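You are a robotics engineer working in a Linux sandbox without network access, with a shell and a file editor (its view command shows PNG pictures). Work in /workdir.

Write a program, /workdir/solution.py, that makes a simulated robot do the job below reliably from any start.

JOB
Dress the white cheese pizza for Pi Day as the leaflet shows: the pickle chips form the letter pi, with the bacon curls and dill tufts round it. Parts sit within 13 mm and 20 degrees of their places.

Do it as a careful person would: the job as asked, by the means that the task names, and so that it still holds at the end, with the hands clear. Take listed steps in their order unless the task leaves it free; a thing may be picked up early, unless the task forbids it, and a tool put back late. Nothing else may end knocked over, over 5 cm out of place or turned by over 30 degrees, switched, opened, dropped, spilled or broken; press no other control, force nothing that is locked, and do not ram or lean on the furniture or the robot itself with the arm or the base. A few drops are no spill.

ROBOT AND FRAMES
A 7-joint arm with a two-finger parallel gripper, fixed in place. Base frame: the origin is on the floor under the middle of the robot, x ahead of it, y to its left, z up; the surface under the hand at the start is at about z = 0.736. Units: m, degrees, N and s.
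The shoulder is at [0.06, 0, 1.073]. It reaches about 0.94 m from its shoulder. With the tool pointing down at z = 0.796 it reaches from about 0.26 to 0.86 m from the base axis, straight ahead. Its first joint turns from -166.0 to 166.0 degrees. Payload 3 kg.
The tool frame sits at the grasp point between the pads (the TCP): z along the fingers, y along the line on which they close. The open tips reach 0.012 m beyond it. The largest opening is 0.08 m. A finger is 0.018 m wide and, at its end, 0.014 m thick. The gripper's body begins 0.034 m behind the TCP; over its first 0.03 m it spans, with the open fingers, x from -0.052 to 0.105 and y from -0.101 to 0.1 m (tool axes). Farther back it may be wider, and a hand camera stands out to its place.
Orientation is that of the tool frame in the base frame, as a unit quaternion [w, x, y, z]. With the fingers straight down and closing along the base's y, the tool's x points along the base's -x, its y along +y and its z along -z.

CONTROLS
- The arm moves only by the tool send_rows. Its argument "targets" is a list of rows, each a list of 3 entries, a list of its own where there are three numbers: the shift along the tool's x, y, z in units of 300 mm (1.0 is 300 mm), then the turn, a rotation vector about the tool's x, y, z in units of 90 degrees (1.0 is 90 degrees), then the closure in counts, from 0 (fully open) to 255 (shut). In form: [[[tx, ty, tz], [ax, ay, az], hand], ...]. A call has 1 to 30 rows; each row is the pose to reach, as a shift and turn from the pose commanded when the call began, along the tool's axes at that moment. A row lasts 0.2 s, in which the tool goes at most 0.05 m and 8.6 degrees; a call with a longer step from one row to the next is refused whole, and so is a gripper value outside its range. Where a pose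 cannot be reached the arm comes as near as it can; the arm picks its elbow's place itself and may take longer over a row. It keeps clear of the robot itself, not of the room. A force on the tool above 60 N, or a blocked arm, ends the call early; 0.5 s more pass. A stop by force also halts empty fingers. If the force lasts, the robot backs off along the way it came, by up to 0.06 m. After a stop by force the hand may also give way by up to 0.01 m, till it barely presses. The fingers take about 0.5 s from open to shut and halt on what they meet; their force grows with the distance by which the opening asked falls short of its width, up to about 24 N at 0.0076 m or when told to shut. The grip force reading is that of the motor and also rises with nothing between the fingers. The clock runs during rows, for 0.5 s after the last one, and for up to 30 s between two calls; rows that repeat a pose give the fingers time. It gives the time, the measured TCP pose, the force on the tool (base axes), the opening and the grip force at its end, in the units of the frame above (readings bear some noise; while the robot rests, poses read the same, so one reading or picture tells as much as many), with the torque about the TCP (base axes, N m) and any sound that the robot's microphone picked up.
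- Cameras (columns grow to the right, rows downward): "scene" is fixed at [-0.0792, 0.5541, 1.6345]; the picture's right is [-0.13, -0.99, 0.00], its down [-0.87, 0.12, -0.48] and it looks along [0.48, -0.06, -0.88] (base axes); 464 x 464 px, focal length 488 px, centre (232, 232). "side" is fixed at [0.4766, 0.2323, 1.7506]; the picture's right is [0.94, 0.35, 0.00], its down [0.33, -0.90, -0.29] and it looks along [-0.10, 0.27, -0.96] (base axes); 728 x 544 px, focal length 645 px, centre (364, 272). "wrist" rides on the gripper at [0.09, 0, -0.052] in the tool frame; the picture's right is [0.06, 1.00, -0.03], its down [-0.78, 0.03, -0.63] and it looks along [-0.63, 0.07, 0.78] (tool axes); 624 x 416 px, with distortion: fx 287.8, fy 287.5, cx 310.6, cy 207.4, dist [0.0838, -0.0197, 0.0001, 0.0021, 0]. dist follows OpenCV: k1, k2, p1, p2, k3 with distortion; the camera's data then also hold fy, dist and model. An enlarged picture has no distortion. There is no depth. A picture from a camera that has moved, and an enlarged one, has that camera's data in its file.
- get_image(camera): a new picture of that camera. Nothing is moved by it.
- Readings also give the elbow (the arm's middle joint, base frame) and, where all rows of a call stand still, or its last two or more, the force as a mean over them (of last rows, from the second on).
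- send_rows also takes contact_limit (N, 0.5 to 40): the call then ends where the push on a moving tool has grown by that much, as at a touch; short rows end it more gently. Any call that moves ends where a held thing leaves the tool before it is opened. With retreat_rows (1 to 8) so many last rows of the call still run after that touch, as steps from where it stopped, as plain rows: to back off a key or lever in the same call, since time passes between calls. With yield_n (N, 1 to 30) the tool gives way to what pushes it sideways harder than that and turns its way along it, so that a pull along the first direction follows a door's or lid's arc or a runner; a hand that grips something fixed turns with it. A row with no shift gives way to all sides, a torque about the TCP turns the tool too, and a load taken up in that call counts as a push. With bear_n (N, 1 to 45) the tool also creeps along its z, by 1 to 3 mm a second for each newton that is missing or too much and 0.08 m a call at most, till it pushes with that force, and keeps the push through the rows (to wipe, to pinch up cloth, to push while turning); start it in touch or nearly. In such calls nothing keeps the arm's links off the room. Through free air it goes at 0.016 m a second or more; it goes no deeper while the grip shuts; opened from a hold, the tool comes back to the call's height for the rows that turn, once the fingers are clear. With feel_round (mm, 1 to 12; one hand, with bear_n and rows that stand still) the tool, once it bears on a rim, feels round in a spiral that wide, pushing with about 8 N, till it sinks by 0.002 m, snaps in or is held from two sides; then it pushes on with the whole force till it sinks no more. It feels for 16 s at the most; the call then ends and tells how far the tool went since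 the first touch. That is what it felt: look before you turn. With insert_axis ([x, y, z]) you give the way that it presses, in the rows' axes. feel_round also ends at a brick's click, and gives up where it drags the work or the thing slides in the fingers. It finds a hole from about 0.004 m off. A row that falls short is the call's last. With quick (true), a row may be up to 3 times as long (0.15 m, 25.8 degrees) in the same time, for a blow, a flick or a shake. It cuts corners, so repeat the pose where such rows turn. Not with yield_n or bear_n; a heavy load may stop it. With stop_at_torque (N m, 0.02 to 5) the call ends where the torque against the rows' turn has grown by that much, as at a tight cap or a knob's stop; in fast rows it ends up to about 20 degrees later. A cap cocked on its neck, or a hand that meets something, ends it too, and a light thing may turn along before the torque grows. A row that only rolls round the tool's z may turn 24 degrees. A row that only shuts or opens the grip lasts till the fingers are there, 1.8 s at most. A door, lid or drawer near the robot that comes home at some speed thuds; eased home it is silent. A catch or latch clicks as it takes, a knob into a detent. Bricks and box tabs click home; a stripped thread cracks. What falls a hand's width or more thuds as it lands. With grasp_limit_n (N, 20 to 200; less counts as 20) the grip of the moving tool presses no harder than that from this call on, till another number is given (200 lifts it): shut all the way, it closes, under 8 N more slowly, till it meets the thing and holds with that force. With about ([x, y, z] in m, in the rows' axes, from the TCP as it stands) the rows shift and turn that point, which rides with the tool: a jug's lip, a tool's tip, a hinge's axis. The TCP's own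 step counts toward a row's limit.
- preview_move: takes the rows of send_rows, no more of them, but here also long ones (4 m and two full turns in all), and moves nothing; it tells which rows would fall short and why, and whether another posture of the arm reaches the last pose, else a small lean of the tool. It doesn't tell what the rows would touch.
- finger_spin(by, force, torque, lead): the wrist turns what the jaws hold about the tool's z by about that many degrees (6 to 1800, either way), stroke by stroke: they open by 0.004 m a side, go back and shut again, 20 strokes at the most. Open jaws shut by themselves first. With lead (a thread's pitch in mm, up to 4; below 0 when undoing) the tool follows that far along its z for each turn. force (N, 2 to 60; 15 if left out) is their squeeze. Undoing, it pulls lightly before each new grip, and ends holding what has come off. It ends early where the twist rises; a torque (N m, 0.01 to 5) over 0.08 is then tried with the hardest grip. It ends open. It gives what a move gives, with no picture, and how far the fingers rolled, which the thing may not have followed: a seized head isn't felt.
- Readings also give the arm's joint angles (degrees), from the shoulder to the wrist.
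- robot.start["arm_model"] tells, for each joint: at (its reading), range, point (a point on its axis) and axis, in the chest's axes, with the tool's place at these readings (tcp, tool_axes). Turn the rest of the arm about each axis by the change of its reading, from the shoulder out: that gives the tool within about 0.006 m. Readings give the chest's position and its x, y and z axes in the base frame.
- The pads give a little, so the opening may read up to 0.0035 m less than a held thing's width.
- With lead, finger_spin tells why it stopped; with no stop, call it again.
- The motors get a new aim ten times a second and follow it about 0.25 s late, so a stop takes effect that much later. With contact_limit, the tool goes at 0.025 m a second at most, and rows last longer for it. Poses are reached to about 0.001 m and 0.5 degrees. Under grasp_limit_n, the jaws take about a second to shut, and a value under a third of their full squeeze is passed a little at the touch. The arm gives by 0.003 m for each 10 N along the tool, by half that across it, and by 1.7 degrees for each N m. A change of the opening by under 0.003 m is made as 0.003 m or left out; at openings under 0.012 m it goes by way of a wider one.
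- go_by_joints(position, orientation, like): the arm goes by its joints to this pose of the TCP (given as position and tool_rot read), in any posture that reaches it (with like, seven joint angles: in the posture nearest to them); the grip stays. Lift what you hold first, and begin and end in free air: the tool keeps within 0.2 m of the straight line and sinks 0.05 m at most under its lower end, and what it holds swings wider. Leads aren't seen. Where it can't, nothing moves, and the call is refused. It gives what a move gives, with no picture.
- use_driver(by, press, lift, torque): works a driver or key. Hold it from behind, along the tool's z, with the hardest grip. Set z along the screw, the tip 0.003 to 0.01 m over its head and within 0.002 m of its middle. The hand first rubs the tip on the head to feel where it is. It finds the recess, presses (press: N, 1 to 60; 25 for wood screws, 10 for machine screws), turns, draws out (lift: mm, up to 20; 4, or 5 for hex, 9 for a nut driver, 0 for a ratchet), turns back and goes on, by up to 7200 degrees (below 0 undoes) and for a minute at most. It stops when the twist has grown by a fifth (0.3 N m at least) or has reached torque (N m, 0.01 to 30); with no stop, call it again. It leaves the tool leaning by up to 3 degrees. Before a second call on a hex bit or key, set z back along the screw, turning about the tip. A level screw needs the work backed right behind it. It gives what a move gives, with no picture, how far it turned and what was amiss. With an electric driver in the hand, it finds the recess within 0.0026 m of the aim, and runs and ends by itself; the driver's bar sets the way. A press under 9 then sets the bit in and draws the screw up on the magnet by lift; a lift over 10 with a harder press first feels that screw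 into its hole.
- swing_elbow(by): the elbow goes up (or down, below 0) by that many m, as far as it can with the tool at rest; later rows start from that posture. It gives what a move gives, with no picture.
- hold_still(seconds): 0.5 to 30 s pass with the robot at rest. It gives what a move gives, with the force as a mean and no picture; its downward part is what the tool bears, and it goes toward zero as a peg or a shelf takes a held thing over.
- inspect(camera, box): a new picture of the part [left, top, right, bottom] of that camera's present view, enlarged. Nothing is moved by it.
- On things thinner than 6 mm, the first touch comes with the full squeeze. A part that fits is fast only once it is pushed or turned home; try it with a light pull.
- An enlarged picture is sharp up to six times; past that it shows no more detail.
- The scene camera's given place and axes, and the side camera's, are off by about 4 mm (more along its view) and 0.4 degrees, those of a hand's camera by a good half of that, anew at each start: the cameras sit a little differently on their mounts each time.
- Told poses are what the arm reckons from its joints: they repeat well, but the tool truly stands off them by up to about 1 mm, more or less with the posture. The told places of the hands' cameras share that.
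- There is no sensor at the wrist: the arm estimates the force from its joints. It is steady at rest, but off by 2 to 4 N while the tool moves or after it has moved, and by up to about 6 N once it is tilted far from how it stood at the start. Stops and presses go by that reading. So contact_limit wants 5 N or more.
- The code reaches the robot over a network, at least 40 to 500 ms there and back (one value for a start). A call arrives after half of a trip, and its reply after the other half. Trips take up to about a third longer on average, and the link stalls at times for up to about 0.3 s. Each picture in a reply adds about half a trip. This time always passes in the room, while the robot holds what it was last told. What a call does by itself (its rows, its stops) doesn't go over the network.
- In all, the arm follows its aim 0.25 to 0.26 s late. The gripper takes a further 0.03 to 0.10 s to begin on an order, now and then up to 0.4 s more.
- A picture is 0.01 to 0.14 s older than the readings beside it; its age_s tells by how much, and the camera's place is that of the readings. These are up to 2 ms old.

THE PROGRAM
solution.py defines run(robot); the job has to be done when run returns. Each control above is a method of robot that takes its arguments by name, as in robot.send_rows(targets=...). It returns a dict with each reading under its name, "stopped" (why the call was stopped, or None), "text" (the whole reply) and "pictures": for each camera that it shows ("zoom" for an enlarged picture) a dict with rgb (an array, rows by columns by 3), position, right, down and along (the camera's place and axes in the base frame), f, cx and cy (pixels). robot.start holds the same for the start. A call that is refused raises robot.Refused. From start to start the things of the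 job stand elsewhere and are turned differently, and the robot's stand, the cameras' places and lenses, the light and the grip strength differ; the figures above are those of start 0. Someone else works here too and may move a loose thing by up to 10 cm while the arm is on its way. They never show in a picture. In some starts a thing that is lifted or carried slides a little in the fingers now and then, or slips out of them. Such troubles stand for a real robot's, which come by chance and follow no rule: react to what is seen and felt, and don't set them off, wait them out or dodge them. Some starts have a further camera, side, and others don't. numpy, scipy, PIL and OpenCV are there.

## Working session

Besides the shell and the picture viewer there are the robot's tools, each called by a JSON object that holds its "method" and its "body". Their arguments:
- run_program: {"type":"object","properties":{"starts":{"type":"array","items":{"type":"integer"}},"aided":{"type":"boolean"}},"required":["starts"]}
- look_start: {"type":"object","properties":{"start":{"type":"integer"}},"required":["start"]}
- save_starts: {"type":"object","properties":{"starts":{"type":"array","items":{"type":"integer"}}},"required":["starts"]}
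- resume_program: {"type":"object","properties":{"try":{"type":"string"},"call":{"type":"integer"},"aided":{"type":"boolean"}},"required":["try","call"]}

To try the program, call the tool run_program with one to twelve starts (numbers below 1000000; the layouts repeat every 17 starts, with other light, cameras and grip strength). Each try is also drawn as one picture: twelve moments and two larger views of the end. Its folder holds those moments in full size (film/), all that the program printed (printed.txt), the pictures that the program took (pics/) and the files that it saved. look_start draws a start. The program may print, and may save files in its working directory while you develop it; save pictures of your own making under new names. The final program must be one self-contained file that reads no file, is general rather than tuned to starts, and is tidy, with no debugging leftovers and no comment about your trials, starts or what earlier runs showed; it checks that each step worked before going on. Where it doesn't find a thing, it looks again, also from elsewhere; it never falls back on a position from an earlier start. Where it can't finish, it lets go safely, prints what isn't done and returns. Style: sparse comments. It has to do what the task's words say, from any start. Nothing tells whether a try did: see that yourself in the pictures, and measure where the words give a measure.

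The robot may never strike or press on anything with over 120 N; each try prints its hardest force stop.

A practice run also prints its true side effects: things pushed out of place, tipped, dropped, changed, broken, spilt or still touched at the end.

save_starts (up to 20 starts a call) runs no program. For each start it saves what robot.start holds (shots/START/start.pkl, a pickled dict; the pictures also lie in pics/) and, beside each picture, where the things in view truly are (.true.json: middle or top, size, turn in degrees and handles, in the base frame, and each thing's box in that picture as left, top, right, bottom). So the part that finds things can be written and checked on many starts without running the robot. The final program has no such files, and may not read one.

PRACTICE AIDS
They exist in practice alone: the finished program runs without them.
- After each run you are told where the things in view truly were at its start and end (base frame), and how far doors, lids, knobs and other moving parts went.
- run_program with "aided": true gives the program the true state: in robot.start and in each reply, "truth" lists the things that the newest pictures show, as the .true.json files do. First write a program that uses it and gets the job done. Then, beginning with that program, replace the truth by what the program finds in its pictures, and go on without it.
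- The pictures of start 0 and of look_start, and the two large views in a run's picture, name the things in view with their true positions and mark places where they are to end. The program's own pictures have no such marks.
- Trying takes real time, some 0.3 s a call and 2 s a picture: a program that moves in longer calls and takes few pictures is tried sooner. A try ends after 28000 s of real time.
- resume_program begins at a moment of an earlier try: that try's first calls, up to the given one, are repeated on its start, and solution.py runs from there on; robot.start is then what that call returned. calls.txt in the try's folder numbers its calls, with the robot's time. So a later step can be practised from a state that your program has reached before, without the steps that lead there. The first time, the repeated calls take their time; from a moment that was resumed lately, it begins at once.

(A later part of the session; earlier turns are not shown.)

View /workdir/v/show.png

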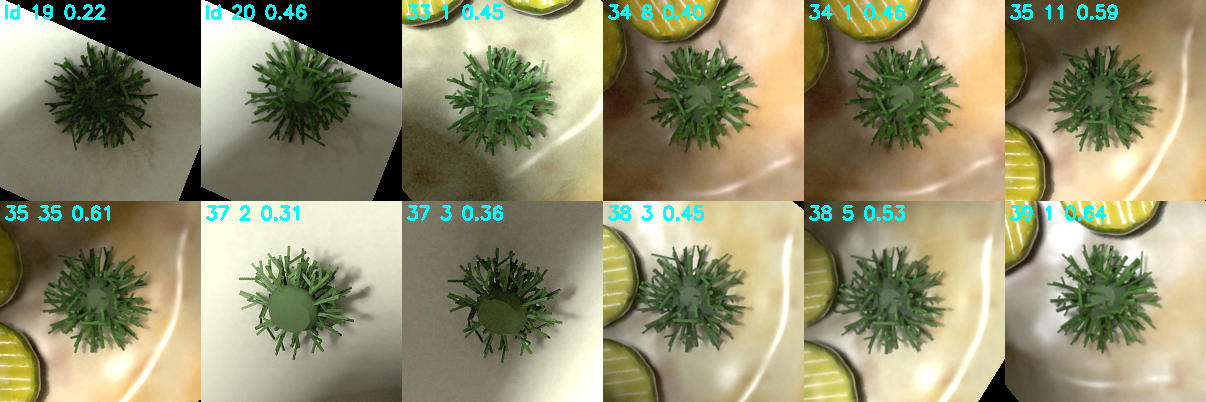

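```bash
cd /workdir && wc -l src/*.py && cat src/g_job.py
```

```text
  147 src/a_core.py
   57 src/b_leaf.py
  172 src/c_parts.py
   78 src/d_plan.py
   73 src/e_pizza.py
  169 src/f_arm.py
  594 src/g_job.py
   75 src/z_debug.py
 1365 total


BOARD_THICKNESS = .009
CRUST_HEIGHT = .019
FLAT_CHEESE, CRUST_TOP, PLATE_RIM = .72, .835, 1.07
INK_LINE = .0042
TIP_GAP = {CHIP: .003, CURL: .004, TUFT: .0055}
GRIP_PER_RADIUS = {CHIP: 1.87, CURL: 1.85, TUFT: 1.68}
TUFT_FLANKS = ((47, 8, 0), (135, 5, 4))
SPREAD = {CHIP: 1.045, CURL: 1, TUFT: 1}
TILTS = (0, -7, 7, -13, 13, -18, -23, -28, -33, -38)
CLOSE_ENOUGH, TURNED_ENOUGH = .0095, 14


def grasp_pose(part, yaw, tilt):
    """The pads' lower edges cross the part at its tip gap, and their corners stay off the ground."""
    lean, gap = spin(abs(tilt)), TIP_GAP[part.kind]
    edge = np.clip((gap - .0015) / (lean.imag + 1e-9), .0045, FINGER_HALF_WIDTH)
    offset = 1j * max(gap - edge * lean.imag, .0015) + lean * complex(FINGER_HALF_WIDTH - edge, FINGER_REACH)
    return pose(part.xy + np.sign(tilt) * offset.real * spin(yaw), part.z + offset.imag, yaw, tilt)


def finger_span(part):
    """From a gripped part's middle to the back of a finger."""
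    return part.radius * GRIP_PER_RADIUS[part.kind] / 2 + FINGER_THICKNESS


def finger_room(part, yaw, tilt, others):
    """The gap between other parts and the fingers that grip this one."""
    room = .02
    lowest = part.z + TIP_GAP[part.kind] - FINGER_HALF_WIDTH * abs(np.radians(tilt))
    for other in others:
        overlap = other.z + other.height + .0005 - lowest
        if overlap > 0 and abs(other.xy - part.xy) < .06:
            local = (other.xy - part.xy) * spin(-yaw)
            along = abs(local.real) - FINGER_HALF_WIDTH - overlap * abs(np.radians(tilt))
            room = min(room, np.hypot(max(along, 0), max(abs(local.imag) - finger_span(part), 0)) - other.radius)
    return room


def flank_cost(part, yaw):
    """Chips hang level when taken along or across their ridges; tufts roll out of the grip on all but a few flanks."""
    if part.kind == CURL or part.turn is None:
        return 0
    if part.kind == CHIP:
        return 2.5 * spin(2 * (yaw - part.turn)).imag ** 2
    misses = [(wrap(yaw - part.turn - turn, 180) / leeway, cost) for turn, leeway, cost in TUFT_FLANKS]
    return min([miss ** 2 + cost for miss, cost in misses if abs(miss) < 1.5], default=np.inf)


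@dataclass
class Way:
    """How to bring a part to a goal, letting go of it a drop above that."""
    cost: float = np.inf
    goal: Part = None
    pick_yaw: float = 0.
    place_yaw: float = 0.
    tilt: float = 0.
    drop: float = 0.


class Job:
    def __init__(self, robot):
        self.robot = robot
        self.arm = Arm(robot)
        self.board_z = TABLE + BOARD_THICKNESS
        self.pizza = self.plan = self.cheese = self.held = None
        self.steps, self.parts, self.boards, self.foreign, self.staged = [], [], [], [], []
        self.looks = {}
        self.squeeze = dict.fromkeys(KINDS, 0)

    # Getting to know the table

    def stand_back(self, xy, back, above, side=0, z=None):
        """Looks at a spot from a slant, so that the hand's shadow falls short of it."""
        target = point(xy, self.board_z if z is None else z)
        yaw = bearing(xy) + side
        goal = self.arm.facing(target, target + point(-back * spin(yaw), above), yaw)
        self.arm.go(goal)
        if abs(self.arm.reply['joint angles'][2]) > 30 and not side:
            self.arm.swing(goal)

    def find_pizza(self):
        z = self.board_z + .02
        xy, score = find_pizza(View(self.robot.start['pictures']['scene']), z)
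        self.arm.rise(TABLE + .25)
        for side in (bearing(xy) if score > .3 else 0, 45, 90, -45, -90):
            self.arm.swing(pose(level(SHOULDER) + .4 * spin(side), TABLE + .48, side, 9))
            xy, score = find_pizza(self.arm.look(), z)
            if score < .43:
                xy, score = find_pizza(View(self.robot.get_image(camera='scene')['pictures']['scene']), z)
            if score >= .43:
                return Pizza(xy, z)
        raise Trouble('the pizza was not found')

    def read_leaflet(self):
        problem = Trouble('the leaflet was not found')
        for side, back in ((0, .4), (-20, .42), (20, .42), (0, .52)):
            behind = self.pizza.xy + .25 * spin(bearing(self.pizza.xy))
            self.stand_back(behind, back, .6 * back, side, self.pizza.z + .085)
            view = self.arm.look()
            page = find_page(view, self.pizza.xy, self.board_z - BOARD_THICKNESS)
            if page is None:
                continue
            self.arm.page = page
            try:
                self.plan = Plan(self.arm.look(page.at(page.share(*PLAN_PANEL) + polar(page.size.real / 5.5))), page)
                return view
            except Trouble as trouble:
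                problem = trouble
        raise problem

    def measure_pizza(self):
        """Finds the pizza's place and turn from above; what lies on it moves along."""
        old = self.pizza
        for side in (90, 135, -80):
            target, out = point(self.pizza.xy, old.z), bearing(self.pizza.xy)
            eye = point(level(SHOULDER) + min(abs(level(target - SHOULDER)) - .03, .66) * spin(out), old.z + .52)
            self.arm.go(self.arm.facing(target, eye, out + side))
            xy, score = find_pizza(self.arm.look(), old.z)
            self.pizza = replace(old, xy=xy if abs(xy - old.xy) < .15 else old.xy)
            view = self.arm.look_round(self.pizza.xy, old.z, .19)
            new, lead = fit_pizza(view, self.pizza, self.plan.outline)
            if lead > 1.35:
                self.pizza = new
                for part in self.parts:
                    if abs(old.within(part.xy)) < 1:
                        part.xy = new.at(old.within(part.xy))
                        part.turn = None if part.turn is None else part.turn + new.turn - old.turn
                return view
        raise Trouble("the pizza's outline did not match the leaflet's")

    def measure_cheese(self):
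        for angle in (45, 30):
            views = []
            for side in (angle, -angle):
                self.stand_back(self.pizza.xy, .27, .3, side, self.pizza.z)
                views.append(self.arm.look_round(self.pizza.xy, self.pizza.z, .135))
            z, fit = cheese_height(*views, self.pizza)
            if fit > .5:
                self.pizza.z = z
                return
        raise Trouble('the height of the cheese could not be measured')

    def radius(self, kind):
        return self.pizza.radius * (np.mean([p.radius for p in self.plan.places if p.kind == kind]) - INK_LINE)

    def count(self, kind):
        return sum(place.kind == kind for place in self.plan.places)

    def on_board(self, xy):
        return any(board.depth(xy) > 0 for board in self.boards)

    def on_pizza(self, xy):
        return abs(self.pizza.within(xy)) < 1

    def surface(self, xy):
        if self.on_pizza(xy):
            return self.pizza.z
        return self.board_z - (0 if self.on_board(xy) else BOARD_THICKNESS)

    def sight(self, view, centre, kind):
        """All that looks like a part of this kind in a view, as (part, fit, colours)."""
        model = Part(kind, centre, self.board_z, self.radius(kind))
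        spots, fits = likeness(view, model, .24, .0012)
        white = np.mean([board.white for board in self.boards], 0)
        for peak in peaks(fits, 8, .3)[:60]:
            part = replace(model, xy=spots[peak])
            part.z = self.surface(part.xy - view.slant(part.middle) * .01)
            part.xy -= view.slant(part.middle) * (part.z - model.z)
            part, fit = locate(view, part, .003)
            colours = complexion(view, part)
            if fit > LIKELY and np.isfinite(colours).all() and kind_by_colour(colours, white) == kind:
                yield part, fit, colours

    def survey(self):
        """Finds the boards and every part; parts that still lie as they did keep what is known of them."""
        self.arm.hand = 0
        known, found = self.parts, []
        for side in (0, 25, -25):
            self.stand_back(self.pizza.xy, .36, .5, side, self.pizza.z)
            centres = self.pizza.xy + np.array([0, -.03 + .34j, -.03 - .34j]) * spin(bearing(self.pizza.xy))
            views = [self.arm.look_round(centre, self.board_z, .23) for centre in centres]
            if not side:
                self.boards = []
                self.cheese = views[0], replace(self.pizza)
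            boards = [item for view, centre in zip(views, centres) for item in find_boards(view, centre, self.board_z)]
            for _, board in sorted(boards, key=lambda item: -item[0] * abs(item[1].size) ** .1):
                if not self.on_board(board.xy):
                    self.boards.append(board)
            for kind in KINDS if self.boards else ():
                seen = [item for view, centre in zip(views, centres) for item in self.sight(view, centre, kind)]
                self.choose(kind, seen, found)
            if len(found) == len(self.plan.places):
                break
        self.parts = [next((p for p in known if p.kind == new.kind and abs(p.xy - new.xy) < .005), new) for new in found]

    def choose(self, kind, seen, found):
        """Adds the sightings that are this job's parts to found; look-alikes are noted and left alone."""
        served = [colours for part, fit, colours in seen if fit > SURE and self.on_board(part.xy)]
        if kind not in self.looks:
            if not served:
                return
            self.looks[kind] = np.median(served, 0)

        def doubt(sighting):
            part, fit, colours = sighting
            difference = colours - self.looks[kind]
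            unlike = abs(difference - .7 * difference.mean()).mean()
            if self.on_board(part.xy) or abs(self.pizza.within(part.xy)) < FLAT_CHEESE:
                return unlike - fit
            return 2 * unlike - fit + .1 + any(abs(part.xy - xy) < .012 for xy in self.foreign)

        for sighting in sorted(seen, key=doubt):
            part = sighting[0]
            if any(abs(part.xy - other.xy) < 1.3 * part.radius for other in found):
                continue
            if sum(other.kind == kind for other in found) == self.count(kind):
                if part.z < self.board_z:
                    self.foreign.append(part.xy)
            elif doubt(sighting) < -.2:
                found.append(part)

    def calibrate(self):
        """Learns how the camera sits, from chips seen at four turns of the hand, and the boards' height by touch."""
        for _ in range(3):
            self.survey()
            chips = [part for part in self.parts if part.kind == CHIP and self.on_board(part.xy)]
            if len(chips) < 3:
                continue
            middle = np.mean([chip.xy for chip in chips])
            self.stand_back(middle, .27, .3)
            views = [self.arm.look_round(middle, self.board_z, .16)]
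            stand = level(SHOULDER) + min(abs(middle - level(SHOULDER)) - .02, .74) * spin(bearing(middle))
            for side in (-90, 0, 170, 90):
                self.arm.go(pose(stand, self.board_z + .11, bearing(stand) + side))
                views.append(self.arm.look_round(stand, self.board_z, .11))
            if fit_mount(views, chips, .021, .01) and fit_mount(views, chips, .004, .01):
                spot = next(self.free_spots(None, .021), None)
                if spot is None:
                    raise Trouble('there is no free spot on the boards')
                self.board_z = self.arm.touch(spot, chips[0].z)
                for chip in chips:
                    chip.z = self.board_z
                if fit_mount(views, chips, .012, 1e-5) and fit_mount(views, chips, .004, 1e-5):
                    for chip in chips:
                        chip.turn = self.turn_of(chip, views)
                    self.parts = chips
                    return
            self.arm.mount[:] = 0
            self.parts = []
        raise Trouble('the pickle chips were not found on a board')

    def prepare(self):
        self.pizza = self.find_pizza()
        leaflet = self.read_leaflet()
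        order = read_order(leaflet, self.arm.page)
        self.measure_pizza()
        self.calibrate()
        self.arm.page = find_page(leaflet, self.pizza.xy, self.board_z - BOARD_THICKNESS) or self.arm.page
        self.pizza.z = self.board_z + .02
        self.measure_cheese()
        self.measure_pizza()
        self.survey()
        self.steps = self.sequence(order)

    def sequence(self, order):
        """The places by the leaflet's steps; within a step, the one that the fingers get at best comes last."""
        left, steps = {drawn: self.place(drawn, SPREAD[drawn.kind]) for drawn in self.plan.places}, []

        def cost(drawn):
            place, others = left[drawn], [left[other] for other in left if other is not drawn]
            yaws = bearing(place.xy) + np.arange(-90, 185, 5)
            return min(flank_cost(place, yaw) + self.grasp_cost(place, yaw, 0, others) for yaw in yaws)

        for kind in reversed(order):
            for _ in range(self.count(kind)):
                steps.insert(0, min((drawn for drawn in left if drawn.kind == kind), key=cost))
                del left[steps[0]]
        return steps

    # Looking at single parts

    def turn_of(self, part, views):
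        """The part's turn against its glyph on the leaflet, or None if that is unclear."""
        z = part.z + part.height * (.5 if part.kind == TUFT else .9)
        evidence = []
        for view in views:
            seen, fit = locate(view, part, .004)
            if fit > FAINT:
                evidence.append(self.plan.turn_evidence(part.kind, lambda spots: view.sample(point(seen.xy + part.radius * spots, z))))
        if part.kind != CHIP:
            for upright, mirrored in evidence:
                if upright.max() > max(.54, mirrored.max() + .1):
                    return float(upright.argmax())
        if len(evidence) < (1 if part.kind == CHIP else 3):
            return None
        total = sum(evidence)[0]
        turn = total.argmax()
        rival = total[abs(wrap(np.arange(len(total)) - turn, len(total))) > 15].max()
        return float(turn) if total.max() > 1.15 * rival > 0 else None

    def examine(self, part):
        """Measures a part from above; False if it is not there."""
        self.arm.hand = 0
        views = []
        if part.kind == CHIP:
            for side in (0, 45):
                self.stand_back(part.xy, .24, .27, side)
                views.append(self.arm.look_round(part.xy, part.z, .04))
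        poses = [self.arm.facing(part.middle, part.middle + .17 * UP, bearing(part.xy) + side, 14) for side in (45, 90, 135, 175)]
        poses.sort(key=lambda at: (-min(self.arm.room(at), .015), abs(at[3] - self.arm.pose[3])))
        for at in poses[:1] + [at for at in poses[1:] if self.arm.room(at) > 0]:
            self.arm.go(at)
            views.append(self.arm.look_round(part.xy, part.z, .036))
            seen, fit = locate(views[-1], part, .012)
            if fit < FAINT:
                return False
            part.xy = seen.xy
            part.turn = self.turn_of(part, views)
            if part.turn is not None:
                break
        return True

    def pizza_stayed(self, view, xy):
        """Whether the cheese round a spot still lies as it did."""
        before, pizza = self.cheese
        around, spots, shifts = self.pizza.within(xy + grid(.064, .0008)), xy + grid(.04, .0008), abs(grid(.024, .0008))
        bare = abs(self.pizza.within(spots)) < FLAT_CHEESE
        for part in self.parts:
            bare &= abs(spots - part.xy - view.slant(part.middle) * part.height / 2) > part.radius + .008
        known = freckles(before, pizza.at(around), pizza.z) * (abs(around) < FLAT_CHEESE)
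        fit = cv2.matchTemplate(known, freckles(view, spots, pizza.z), cv2.TM_CCORR_NORMED, mask=bare.astype(np.float32))
        fit = np.nan_to_num(fit, posinf=0)
        return fit[shifts < .004].max() > max(.35, .9 * fit.max())

    # Planning

    def place(self, drawn, spread=1):
        return Part(drawn.kind, self.pizza.at(drawn.xy * spread), self.pizza.z, self.radius(drawn.kind), self.pizza.turn)

    def occupant(self, drawn):
        """The part that sits well on a place, if any."""
        place = self.place(drawn)
        for part in self.parts:
            if (part.kind == place.kind and abs(part.xy - place.xy) < CLOSE_ENOUGH and part.turn is not None
                    and abs(wrap(part.turn - place.turn, SYMMETRY[part.kind])) < TURNED_ENOUGH
                    and self.gap(part.xy, part) > part.radius - .002):
                return part
        return None

    def others(self, part):
        return [other for other in self.parts if other is not part]

    def gap(self, xy, but):
        return np.min([abs(xy - other.xy) - other.radius for other in self.others(but)] + [1 + 0 * abs(xy)], 0)

    def free_spots(self, part, needed):
        """Clear spots on the boards within easy reach, the best first."""
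        for board in sorted(self.boards, key=lambda b: abs(b.xy - level(self.arm.pose))):
            spots = board.xy + grid(.2, .002)
            room = np.minimum(self.gap(spots, part), board.depth(spots) + .003)
            distance = abs(spots - level(SHOULDER))
            merit = np.where((room > needed) & (abs(distance - .62) < .15), np.minimum(room, .036) - .01 * distance, 0)
            yield from (spots[peak] for peak in peaks(merit, 15, 0)[:3])

    def grasp_cost(self, part, yaw, tilt, others):
        """How awkward it is to have the fingers round a part like this; infinite where they cannot be."""
        side = yaw - bearing(part.xy)
        room = self.room_for_fingers(part, yaw, tilt, others) if -92 <= side <= 185 else -1
        if room < 0:
            return np.inf
        at = grasp_pose(part, yaw, tilt)
        body = hand_points(at)
        ground = np.where(abs(self.pizza.within(level(body))) < PLATE_RIM, self.pizza.z + CRUST_HEIGHT, self.board_z + .015)
        headroom = (body[:, 2] - ground).min()
        if headroom < 0 or self.arm.room(at) < 0:
            return np.inf
        return max(1 - room / .009, 0) ** 2 * 12 + max(1 - headroom / .008, 0) + ((side - 45) / 200) ** 2

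    def room_for_fingers(self, part, yaw, tilt, others):
        room = finger_room(part, yaw, tilt, others)
        corner = complex(FINGER_HALF_WIDTH, finger_span(part))
        reach = abs(self.pizza.within(part.xy + spin(yaw) * np.array([corner, -corner, corner.conjugate(), -corner.conjugate()])))
        if not self.on_pizza(part.xy):
            return min(room, (reach.min() - 1) * self.pizza.radius)
        tips = part.z + TIP_GAP[part.kind] - FINGER_HALF_WIDTH * abs(np.radians(tilt)) - self.pizza.z
        crust = np.interp(tips, (0, CRUST_HEIGHT), (FLAT_CHEESE, CRUST_TOP), right=2)
        return min(room, (crust - reach.max()) * self.pizza.radius + .002)

    def best_way(self, part, goals, tilts):
        """The cheapest way to any (goal, drop, cost); a goal without a turn leaves the wrist as it is."""
        best, first, others = Way(), goals[0][0], self.others(part)
        period = SYMMETRY[part.kind]
        turn = wrap(bearing(first.xy) - bearing(part.xy) if first.turn is None else first.turn - part.turn, period)
        for tilt, yaw in product(tilts, bearing(part.xy) + np.arange(-90, 185, 4)):
            pick_cost = flank_cost(part, yaw) + abs(tilt) / 5
            if pick_cost < best.cost:
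                pick_cost += self.grasp_cost(part, yaw, tilt, others)
            for (goal, drop, extra), change in product(goals, (turn, turn - period, turn + period)):
                cost = pick_cost + extra + abs(change) / 200
                if cost < best.cost:
                    cost += self.grasp_cost(replace(goal, z=goal.z + drop), yaw + change, tilt, others)
                    if cost < best.cost:
                        best = Way(cost, goal, yaw, yaw + change, tilt, drop)
        return best

    def goals(self, drawn, part):
        """The place, eased away from neighbours, and what else will do where the fingers have no room."""
        place = self.place(drawn, SPREAD[drawn.kind])
        for _, other in product(range(3), self.parts):
            away = place.xy - other.xy
            if other is not part:
                place.xy += np.sign(away) * np.clip((place.radius + other.radius + .003 - abs(away)) / 2, 0, .001)
        spots = [xy for xy in place.xy + .004 * spin(DEGREES[::45])
                 if self.gap(xy, part) > place.radius + .003 and abs(xy - self.pizza.at(drawn.xy)) < .0055]
        over_chips = self.radius(CHIP) * HEIGHT_PER_RADIUS[CHIP] + .001 - TIP_GAP[part.kind]
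        return [(replace(place, xy=xy), drop, 400 * abs(xy - place.xy) + 600 * drop)
                for drop in (0, over_chips) for xy in [place.xy] + spots]

    # Handling

    def hover_pose(self, at):
        return backed(at, self.pizza.z + CRUST_HEIGHT + (.044 if self.on_pizza(level(at)) else .031) - at[2])

    def look_down(self, part, at):
        """A picture of where a part lies or is to lie, and of where it hangs if the fingers hold it."""
        hanging = replace(part, xy=part.xy + level(self.arm.pose - at), z=part.z + self.arm.pose[2] - at[2])
        rings = [point(part.xy + polar(.07), part.z), point(hanging.xy + polar(.022), hanging.z + hanging.height)]
        return self.arm.look(np.array(rings)), hanging

    def pick(self, part, yaw, tilt):
        """Takes a part up; False if it is not where it was or stays lying."""
        room = self.room_for_fingers(part, yaw, tilt, self.others(part))
        shut = closure(part.radius * GRIP_PER_RADIUS[part.kind] - self.squeeze[part.kind])
        self.arm.hand = wide = shut - (39 if room > .008 or part.kind == TUFT else 26)
        at = grasp_pose(part, yaw, tilt)
        self.arm.go(self.hover_pose(at))
        seen, fit = locate(self.look_down(part, at)[0], part, .012)
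        if fit < FAINT or abs(seen.xy - part.xy) > .006:
            return False
        part.xy = seen.xy
        at = grasp_pose(part, yaw, tilt)
        self.arm.go(backed(at, .013), step=.012)
        if self.arm.feel(at, .003):
            self.arm.go(self.hover_pose(at), step=.01)
            return False
        self.held = part, at
        self.arm.set_hand(shut - 26, shut - 13, shut)
        self.arm.go(self.hover_pose(at), step=.01)
        view, hanging = self.look_down(part, at)
        if locate(view, part, .012)[1] > max(.75 * fit, FAINT):
            self.held, self.arm.hand, part.turn = None, wide, None
            self.squeeze[part.kind] = min(self.squeeze[part.kind] + .0005, .002)
            return False
        return True

    def release(self, at):
        self.arm.go(backed(at, .013), step=.012)
        self.arm.feel(backed(at, .0015), .003)
        self.arm.set_hand(self.arm.hand - 19)
        self.held = None
        self.arm.go(self.hover_pose(at), step=.01)

    def put_back(self):
        _, at = self.held
        self.arm.go(self.hover_pose(at))
        self.release(at)

    def carry(self, part, way):
        """Moves a part; False if anything was not as expected."""
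        if not self.pick(part, way.pick_yaw, way.tilt):
            return False
        goal = way.goal
        at = grasp_pose(goal, way.place_yaw, way.tilt)
        self.arm.go(self.hover_pose(at))
        view, hanging = self.look_down(goal, at)
        if self.on_pizza(goal.xy) and not self.pizza_stayed(view, goal.xy):
            self.put_back()
            return False
        self.release(at + [0, 0, way.drop, 0, 0])
        seen, fit = locate(self.look_down(goal, at)[0], goal, .012)
        if fit < FAINT:
            self.parts.remove(part)
            return False
        kept = part.turn is not None and abs(seen.xy - goal.xy) < .006 and part.kind != TUFT
        part.xy, part.z, part.turn = seen.xy, goal.z, part.turn + way.place_yaw - way.pick_yaw if kept else None
        return kept or self.examine(part)

    def way_aside(self, part):
        """The way to a clear spot on a board, where a part can be taken from any side."""
        for spot in self.free_spots(part, part.radius + .008):
            way = self.best_way(part, [(replace(part, xy=spot, z=self.board_z, turn=None), 0, 0)], TILTS)
            if way.goal:
                return way
        return Way()

    def advance(self, drawn):
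        """One move toward filling a place; False if the table needs a fresh look."""
        seated = [self.occupant(step) for step in self.steps]
        loose = [part for part in self.parts if part not in seated]
        strays = [part for part in loose if self.on_pizza(part.xy)]
        choices = strays or [part for part in loose if part.kind == drawn.kind]
        if not choices:
            return False
        part = min(choices, key=lambda p: abs(p.xy - (self.pizza.at(drawn.xy) if strays else level(SHOULDER))))
        if part.turn is None and not self.examine(part):
            return False
        way = Way()
        if part.kind == drawn.kind and part.turn is not None:
            way = self.best_way(part, self.goals(drawn, part), TILTS)
        if not way.goal or way.cost > 8 and part not in self.staged:
            aside = self.way_aside(part)
            if aside.goal and way.goal:
                onward = self.best_way(replace(aside.goal, turn=part.turn + aside.place_yaw - aside.pick_yaw), self.goals(drawn, part), TILTS)
                aside.cost += onward.cost + 3
            if aside.cost < way.cost:
                way = aside
                self.staged.append(part)
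        return way.goal is not None and self.carry(part, way)

    def review(self):
        """Takes a fresh look at the table and measures all that lies on the pizza."""
        self.arm.hand = 0
        self.measure_pizza()
        self.survey()
        placed = [part for part in self.parts if self.on_pizza(part.xy)]
        views = []
        for side in (-50, 0, 50) if placed else ():
            self.stand_back(self.pizza.xy, .24, .3, side, self.pizza.z)
            views.append(self.arm.look_round(self.pizza.xy, self.pizza.z, .8 * self.pizza.radius))
        for part in placed:
            spots = [seen.xy for seen, fit in (locate(view, part, .006) for view in views) if fit > FAINT]
            part.xy = np.mean(spots or part.xy)
            turn = self.turn_of(part, views) if part.kind == CHIP else None
            part.turn = part.turn if turn is None else turn
        for part in placed:
            if part.turn is None or part.kind != CHIP:
                self.examine(part)

    def missing(self):
        return [drawn for drawn in self.steps if self.occupant(drawn) is None]

    def fill(self, drawn):
        for _ in range(6):
            if self.occupant(drawn):
                return
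            try:
                if self.advance(drawn):
                    continue
            except Trouble:
                self.let_go()
            self.review()

    def dress(self):
        """Takes the leaflet's steps in turn, and checks each together with those before it."""
        order = list(dict.fromkeys(drawn.kind for drawn in self.steps))
        for count in range(1, len(order) + 1):
            due = [drawn for drawn in self.steps if drawn.kind in order[:count]]
            for _ in range(3):
                for drawn in due:
                    self.fill(drawn)
                self.review()
                if all(map(self.occupant, due)):
                    break
            else:
                raise Trouble('some parts could not be put right')

    def let_go(self):
        with suppress(Trouble, self.robot.Refused):
            self.arm.rise(self.board_z + .07)
            if self.held:
                self.put_back()
        with suppress(Trouble, self.robot.Refused):
            if self.held:
                self.held = None
                self.arm.set_hand(self.arm.hand - 19)
            self.arm.rise(self.board_z + .09)
            if self.pizza:
                self.stand_back(self.pizza.xy, .24, .3)


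def run(robot):
    job = Job(robot)
    try:
        job.prepare()
        job.dress()
        job.let_go()
        print('The pizza is dressed.')
    except (Trouble, robot.Refused) as trouble:
        job.let_go()
        kinds = [drawn.kind for drawn in job.missing()]
        left = ', '.join(f'{kinds.count(kind)} x {kind}' for kind in KINDS if kind in kinds)
        print(f'Stopped, as {trouble}. Not done: {left or ("the last check" if job.steps else "all toppings")}.')
```

```bash
cd /workdir && cat src/f_arm.py src/c_parts.py
```

```text
FINGER_REACH, FINGER_HALF_WIDTH, FINGER_THICKNESS = .012, .009, .014
HAND = np.array([(x, side * y, z) for x, y in ((-.052, 0), (-.052, .04), (-.042, .07), (-.032, .101), (0, .101),
                                               (.032, .101), (.07, .07), (.105, .045), (.105, 0))
                 for side in (-1, 1) for z in (-.034, -.065, -.095)])


def pose(xy, z, yaw, tilt=0.):
    """At a yaw equal to the bearing the camera is on the robot's side, and a tilt leans the fingers away from it."""
    return np.array([xy.real, xy.imag, z, yaw, tilt])


def attitude(yaw, tilt):
    return Rotation.from_euler('ZY', [yaw, 180 - tilt], degrees=True).as_matrix()


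def backed(at, height):
    """A pose drawn back along the fingers, till it is so much higher."""
    axis = attitude(*at[3:])[:, 2]
    return at + np.append(axis * height / axis[2], [0, 0])


def hand_points(at):
    return at[:3] + HAND @ attitude(*at[3:]).T


def reach_left(at):
    """How much further the arm could stretch."""
    axis = attitude(*at[3:])[:, 2]
    wrist = at[:3] - .207 * axis - SHOULDER
    return .709 - np.hypot(wrist @ axis, np.linalg.norm(np.cross(wrist, axis)) - .088)


def closure(width):
    return int(np.clip(round(255 * (1 - width / .08)), 0, 255))


class Arm:
    def __init__(self, robot):
        self.robot = robot
        self.hand = 0
        self.page = None
        self.mount = np.zeros(6)
        self.note(robot.start)
        self.camera = View(robot.start['pictures']['wrist'])
        self.camera_place = (self.camera.eye - self.pose[:3]) @ self.axes
        self.camera_axes = self.axes.T @ self.camera.axes

    def note(self, reply):
        self.reply = reply
        self.axes = Rotation.from_quat(np.roll(reply['tool_rot'], -1)).as_matrix()
        position = np.array(reply['position'], float)
        yaw, pitch, _ = Rotation.from_matrix(self.axes @ attitude(0, 0)).as_euler('ZYX', degrees=True)
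        about = bearing(level(position)) - reply['joint angles'][6]
        self.pose = np.append(position, [about + wrap(yaw - about), -pitch])

    def room(self, at):
        """What is left of the arm's reach and of the distance to the leaflet."""
        return min(reach_left(at), self.page.distance(hand_points(at)).min() - .012 if self.page else 1)

    def is_at(self, goal):
        return np.linalg.norm((self.pose - goal)[:3]) < .004 and np.linalg.norm((self.pose - goal)[3:]) < 2.5

    def route(self, goal, step):
        def line(a, b, length):
            count = max(np.linalg.norm((b - a)[:3]) / length, np.linalg.norm((b - a)[3:]) / 8, 1)
            return list(np.linspace(a, b, int(np.ceil(count)) + 1)[1:])

        path = [self.pose]
        for at in line(self.pose, goal, step)[:-1]:
            for _ in range(20):
                if at[2] < TABLE + .055 or self.room(at) > -.004:
                    break
                at[:3] -= point(.003 * spin(bearing(level(at))))
            path += line(path[-1], at, .048)
        return path[1:] + line(path[-1], goal, .048) + [goal]

    def send(self, steps, **options):
        """Runs (pose, closure) steps; False if the robot ended them early."""
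        for first in range(0, len(steps), 30):
            batch = steps[first:first + 30]
            rows = [[((at - self.pose)[:3] @ self.axes / .3).tolist(),
                     (Rotation.from_matrix(self.axes.T @ attitude(*at[3:])).as_rotvec(degrees=True) / 90).tolist(), hand]
                    for at, hand in batch]
            self.note(self.robot.send_rows(targets=rows, **options))
            if self.reply['stopped'] or not self.is_at(batch[-1][0]):
                return False
        return True

    def go(self, goal, step=.04):
        for _ in range(5):
            before = self.pose
            if self.send([(at, self.hand) for at in self.route(goal, step)]):
                return
            if np.linalg.norm(self.reply['contact_force']) > 12:
                self.send([(at, self.hand) for at in self.route(before, .01)[:3]])
                raise Trouble('the hand met something')
        if not self.is_at(goal):
            raise Trouble('the arm did not get where it had to')

    def feel(self, goal, step):
        """Creeps to a pose; True where it meets something on the way, twice alike."""
        start, last = self.pose, np.inf
        for _ in range(5):
            self.send([(at, self.hand) for at in self.route(goal, step)], contact_limit=5)
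            if not self.reply['stopped'] or abs(self.pose[2] - goal[2]) < .001:
                return not self.is_at(goal)
            if abs(self.pose[2] - last) < .0008:
                break
            last = self.pose[2]
            self.go(self.pose + (start - goal) * .005 / (start - goal)[2])
        return True

    def swing(self, goal):
        """Goes by joints into the posture with the elbow on top; for high poses only."""
        side = float(bearing(level(goal)))
        quaternion = np.roll(Rotation.from_matrix(attitude(*goal[3:])).as_quat(), 1)
        try:
            self.note(self.robot.go_by_joints(position=goal[:3].tolist(), orientation=quaternion.tolist(),
                                              like=[side, 0, 0, 120, 0, 60, side - float(goal[3])]))
        except self.robot.Refused:
            pass
        self.go(goal)

    def rise(self, z):
        if self.pose[2] < z - .005:
            self.go(backed(self.pose, z - self.pose[2]), step=.01)

    def set_hand(self, *strokes):
        self.hand = strokes[-1]
        if not self.send([(self.pose, hand) for hand in [*np.repeat(strokes, 2).tolist(), self.hand]]):
            self.send([(self.pose, self.hand)] * 3)

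    def facing(self, target, eye, yaw, off_axis=27):
        """The pose that has the camera at eye and the target clear of the fingers."""
        sight = target - eye
        tilt = np.degrees(np.arctan2((level(sight) * spin(-yaw)).real, -sight[2])) - off_axis
        return np.append(eye - attitude(yaw, tilt) @ self.camera_place, [yaw, tilt])

    def look(self, points=None):
        """A wrist picture, enlarged to the given points."""
        size = np.array(self.camera.rgb.shape[1::-1])
        low, high = np.zeros(2), size
        if points is not None:
            self.camera.eye = self.pose[:3] + self.axes @ self.camera_place
            self.camera.axes = self.axes @ self.camera_axes
            pixels = self.camera.project(points.reshape(-1, 3))
            low = np.clip(pixels.min(0), 0, size - 40)
            high = np.clip(pixels.max(0), low + 40, size)
        view = View(self.robot.inspect(camera='wrist', box=[int(v) for v in (*low, *high)])['pictures']['zoom'])
        view.mount = self.mount
        return view

    def look_round(self, xy, z, radius):
        return self.look(point(xy + polar(radius), z))

    def touch(self, xy, z):
        """The height of the hard surface near z."""
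        self.hand = 240
        at = pose(xy, z + FINGER_REACH, self.pose[3])
        self.go(pose(xy, self.pose[2], at[3]))
        self.go(backed(at, .018), step=.02)
        met, height = self.feel(backed(at, -.02), .0008), self.pose[2] - FINGER_REACH
        self.rise(z + .07)
        self.hand = 0
        if not met:
            raise Trouble('the board could not be felt')
        return height


@dataclass(eq=False)
class Part:
    """A topping, or the place for one; z is the surface under it."""
    kind: str
    xy: complex
    z: float
    radius: float
    turn: float = None

    @property
    def height(self):
        return self.radius * HEIGHT_PER_RADIUS[self.kind]

    @property
    def middle(self):
        return point(self.xy, self.z + self.height * np.mean(WALL[self.kind]))


CONTRAST = {CHIP: (-.5, -1, 1), CURL: (-.5, 1.5, 0), TUFT: (-1, -1, 0)}
SOFTNESS = {CHIP: .0006, CURL: .0009, TUFT: .002}
RIDGES_PER_RADIUS, COILS_PER_RADIUS = 2.3, 4.15
SURE, LIKELY, FAINT = .55, .4, .33
WALL = {CHIP: (.22, .78), CURL: (.1, .9), TUFT: (.1, .45)}


def likeness(view, part, half, step):
    """Spots round a part, and how well its outline fits at each (up to 1)."""
    spots = part.xy + grid(half + .025, step)
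    shade = np.tensordot(CONTRAST[part.kind], tones(view.sample(point(spots, part.middle[2]))), 1)
    sigma = max(SOFTNESS[part.kind] / step, 1)
    slope = np.nan_to_num(gradient(smooth(shade, sigma))) * sigma
    slope /= abs(slope) + .05
    normals = spin(DEGREES)
    rise = np.ptp(WALL[part.kind]) * part.height / 2
    shift = rise * view.slant(point(part.xy + part.radius * normals, part.middle[2]))
    outline = (part.radius * normals + shift * np.sign((shift / normals).real)) / step
    size = round(.025 / step)
    kernel = np.zeros((2 * size + 1,) * 2, np.complex64)
    np.add.at(kernel, tuple(np.rint([outline.imag, outline.real]).astype(int) + size), normals.conj() / 360)
    return spots, fftconvolve(slope, kernel, 'same').real


def locate(view, part, reach):
    """The part where it fits best within reach, and how well."""
    spots, fit = likeness(view, part, reach, .0003)
    fit[abs(spots - part.xy) > reach] = -1
    return replace(part, xy=spots.flat[fit.argmax()]), fit.max()


def fit_mount(views, parts, reach, slack):
    """Sets the camera's offset on its bracket, and the parts' places, so that all views agree."""
    mount = views[0].mount
    sightings = {}
    for part in parts:
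        found = [(view, *locate(view, part, reach)) for view in views]
        pixels = [(view, view.project(seen.middle)) for view, seen, fit in found if fit > SURE]
        if len(pixels) > 2:
            sightings[part] = pixels
    if len(sightings) < len(parts) / 2:
        return False

    def misses(values):
        mount[:] = values[:6]
        result = [values / np.repeat([.004, .005, slack], [3, 3, 1])]
        for part, pixels in sightings.items():
            spots = np.array([view.hit(pixel, part.middle[2] + values[6]) for view, pixel in pixels])
            weights = np.array([1000 / (view.eye[2] - part.z + .1) for view, _ in pixels])
            part.xy = np.average(spots, weights=weights ** 2)
            result.append(((spots - part.xy) * weights).view(float))
        return np.concatenate(result)

    values = least_squares(misses, np.append(mount, 0), loss='soft_l1', x_scale=.003).x
    agreed = np.median(abs(misses(values))) < 5
    for part in parts:
        part.z += values[6]
    return agreed


def ridge_evidence(colours):
    """Strength of a chip's ridges for each degree of turn; colours(spots) takes spots in radii."""
    spots = grid(1, .04)
    inside = abs(spots) < .85
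    across = np.multiply.outer(spin(-np.arange(180)), spots[inside]).real
    green = np.log(colours(spots)[..., 1] + 4)
    evidence = np.zeros(180)
    for frequency in (RIDGES_PER_RADIUS, 2 * RIDGES_PER_RADIUS):
        detail = np.nan_to_num(green - blur(green, 7.5 / frequency)) * (1 - (abs(spots) / .85) ** 4)
        power = abs(np.exp(2j * np.pi * frequency * across) @ detail[inside]) ** 2
        evidence += power / (np.median(power) + 1e-9)
    return evidence


def coil_evidence(colours):
    """For each degree, how well a curl's spiral ends there."""
    spots = grid(.9, .02)
    red = np.log(colours(grid(1.2, .02))[..., 0] + 4)
    detail = np.nan_to_num(smooth(red, 1) - smooth(red, 6))
    spiral = spin(360 * COILS_PER_RADIUS * (1.02 - abs(spots))) * np.sign(-spots) * (abs(abs(spots) - .57) < .25)
    fits = fftconvolve(detail / (blur(abs(detail), 6) + .01), spiral, 'valid') / abs(spiral).sum()
    best = abs(fits).argmax()
    middle, fit = grid(.3, .02).flat[best], fits.flat[best]
    _, red, yellow = tones(colours(middle + polar(np.linspace(.88, 1.06, 12))).mean(1))
    fall = -ndimage.gaussian_filter1d(np.nan_to_num(red + .5 * yellow), 2, order=1, mode='wrap')
    fall *= np.maximum((np.sign(fit) * spin(-DEGREES)).real, 0) ** 6
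    return fall * abs(fit) / (fall.max() + 1e-9)


def fringe(colours, contrast):
    """Angular spectrum of a part's ragged rim, taken round its own middle."""
    rays = polar(np.linspace(.56, 1.44, 45))
    middle = 0
    for _ in range(3):
        shade = smooth(np.tensordot(contrast, tones(colours(middle + rays)), 1), .7)
        body = np.median(np.nan_to_num(shade[:, :6]))
        shade = np.nan_to_num(shade, nan=body)
        ground = ndimage.median_filter(np.median(shade[:, -6:], 1), 15, mode='wrap')[:, None]
        ink = (shade - ground) / np.maximum(body - ground, .2)
        rim = .02 * np.clip((ink[:, 8:-6] - .25) / .2, 0, 1).sum(1)
        clear = ndimage.minimum_filter1d(body - ground[:, 0], 31, mode='wrap') > .5 * np.median(body - ground)
        if clear.any():
            rim = np.interp(DEGREES, DEGREES[clear], rim[clear], period=360)
        middle += 2 * np.mean(rim * spin(DEGREES))
    spectrum = np.fft.rfft(rim)[:40] * np.clip((np.arange(40) - 1) / 8, 0, 1)
    return spectrum / (np.linalg.norm(spectrum) + 1e-9)


def complexion(view, part):
    """Logarithmic colours of a part's core, rim and near side."""
    spots = grid(1, .1)
    top = view.sample(point(part.xy + part.radius * spots, part.z + .7 * part.height))
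    near = -np.sign(view.slant(part.middle)) * spin(40 * spots.real)
    side = view.sample(point(part.xy + .9 * part.radius * near, part.z + part.height * (.45 + .15 * spots.imag)))
    return np.log(4 + np.array([top[abs(spots) < .35].mean(0), top[abs(abs(spots) - .55) < .15].mean(0), side.mean((0, 1))]))


def kind_by_colour(colours, white):
    red, green, _ = colours[:2].mean(0) - np.log(4 + white)
    return CURL if red - green > .27 else CHIP if red > -.65 else TUFT


@dataclass
class Board:
    xy: complex
    size: complex
    turn: float
    white: np.ndarray

    def depth(self, xy):
        """How far spots lie inside the edge."""
        local = (xy - self.xy) * spin(-self.turn)
        return np.minimum(self.size.real / 2 - abs(local.real), self.size.imag / 2 - abs(local.imag))


def find_boards(view, centre, z):
    """White rectangles that lie flat within reach, each with how well it fills its frame."""
    step = .002
    spots = centre + grid(.36, step)
    rgb = view.sample(point(spots, z))
    _, red, yellow = tones(rgb)
    warmth = smooth(red + yellow, .7)
    for threshold in np.arange(0, .7, .04):
        mask = opened(warmth < threshold, 2).astype(np.uint8)
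        for contour in cv2.findContours(mask, cv2.RETR_EXTERNAL, cv2.CHAIN_APPROX_SIMPLE)[0]:
            middle, size, turn = cv2.minAreaRect(contour)
            board = Board(spots[0, 0] + step * complex(*middle), step * complex(*size), turn, None)
            if min(size) * step < .07 or max(size) * step > .34 or abs(board.xy - level(SHOULDER)) > .9:
                continue
            fill = cv2.contourArea(contour) / np.prod(size)
            if fill > .84:
                yield fill, replace(board, white=np.nanmedian(rgb[board.depth(spots) > 0], 0))
```

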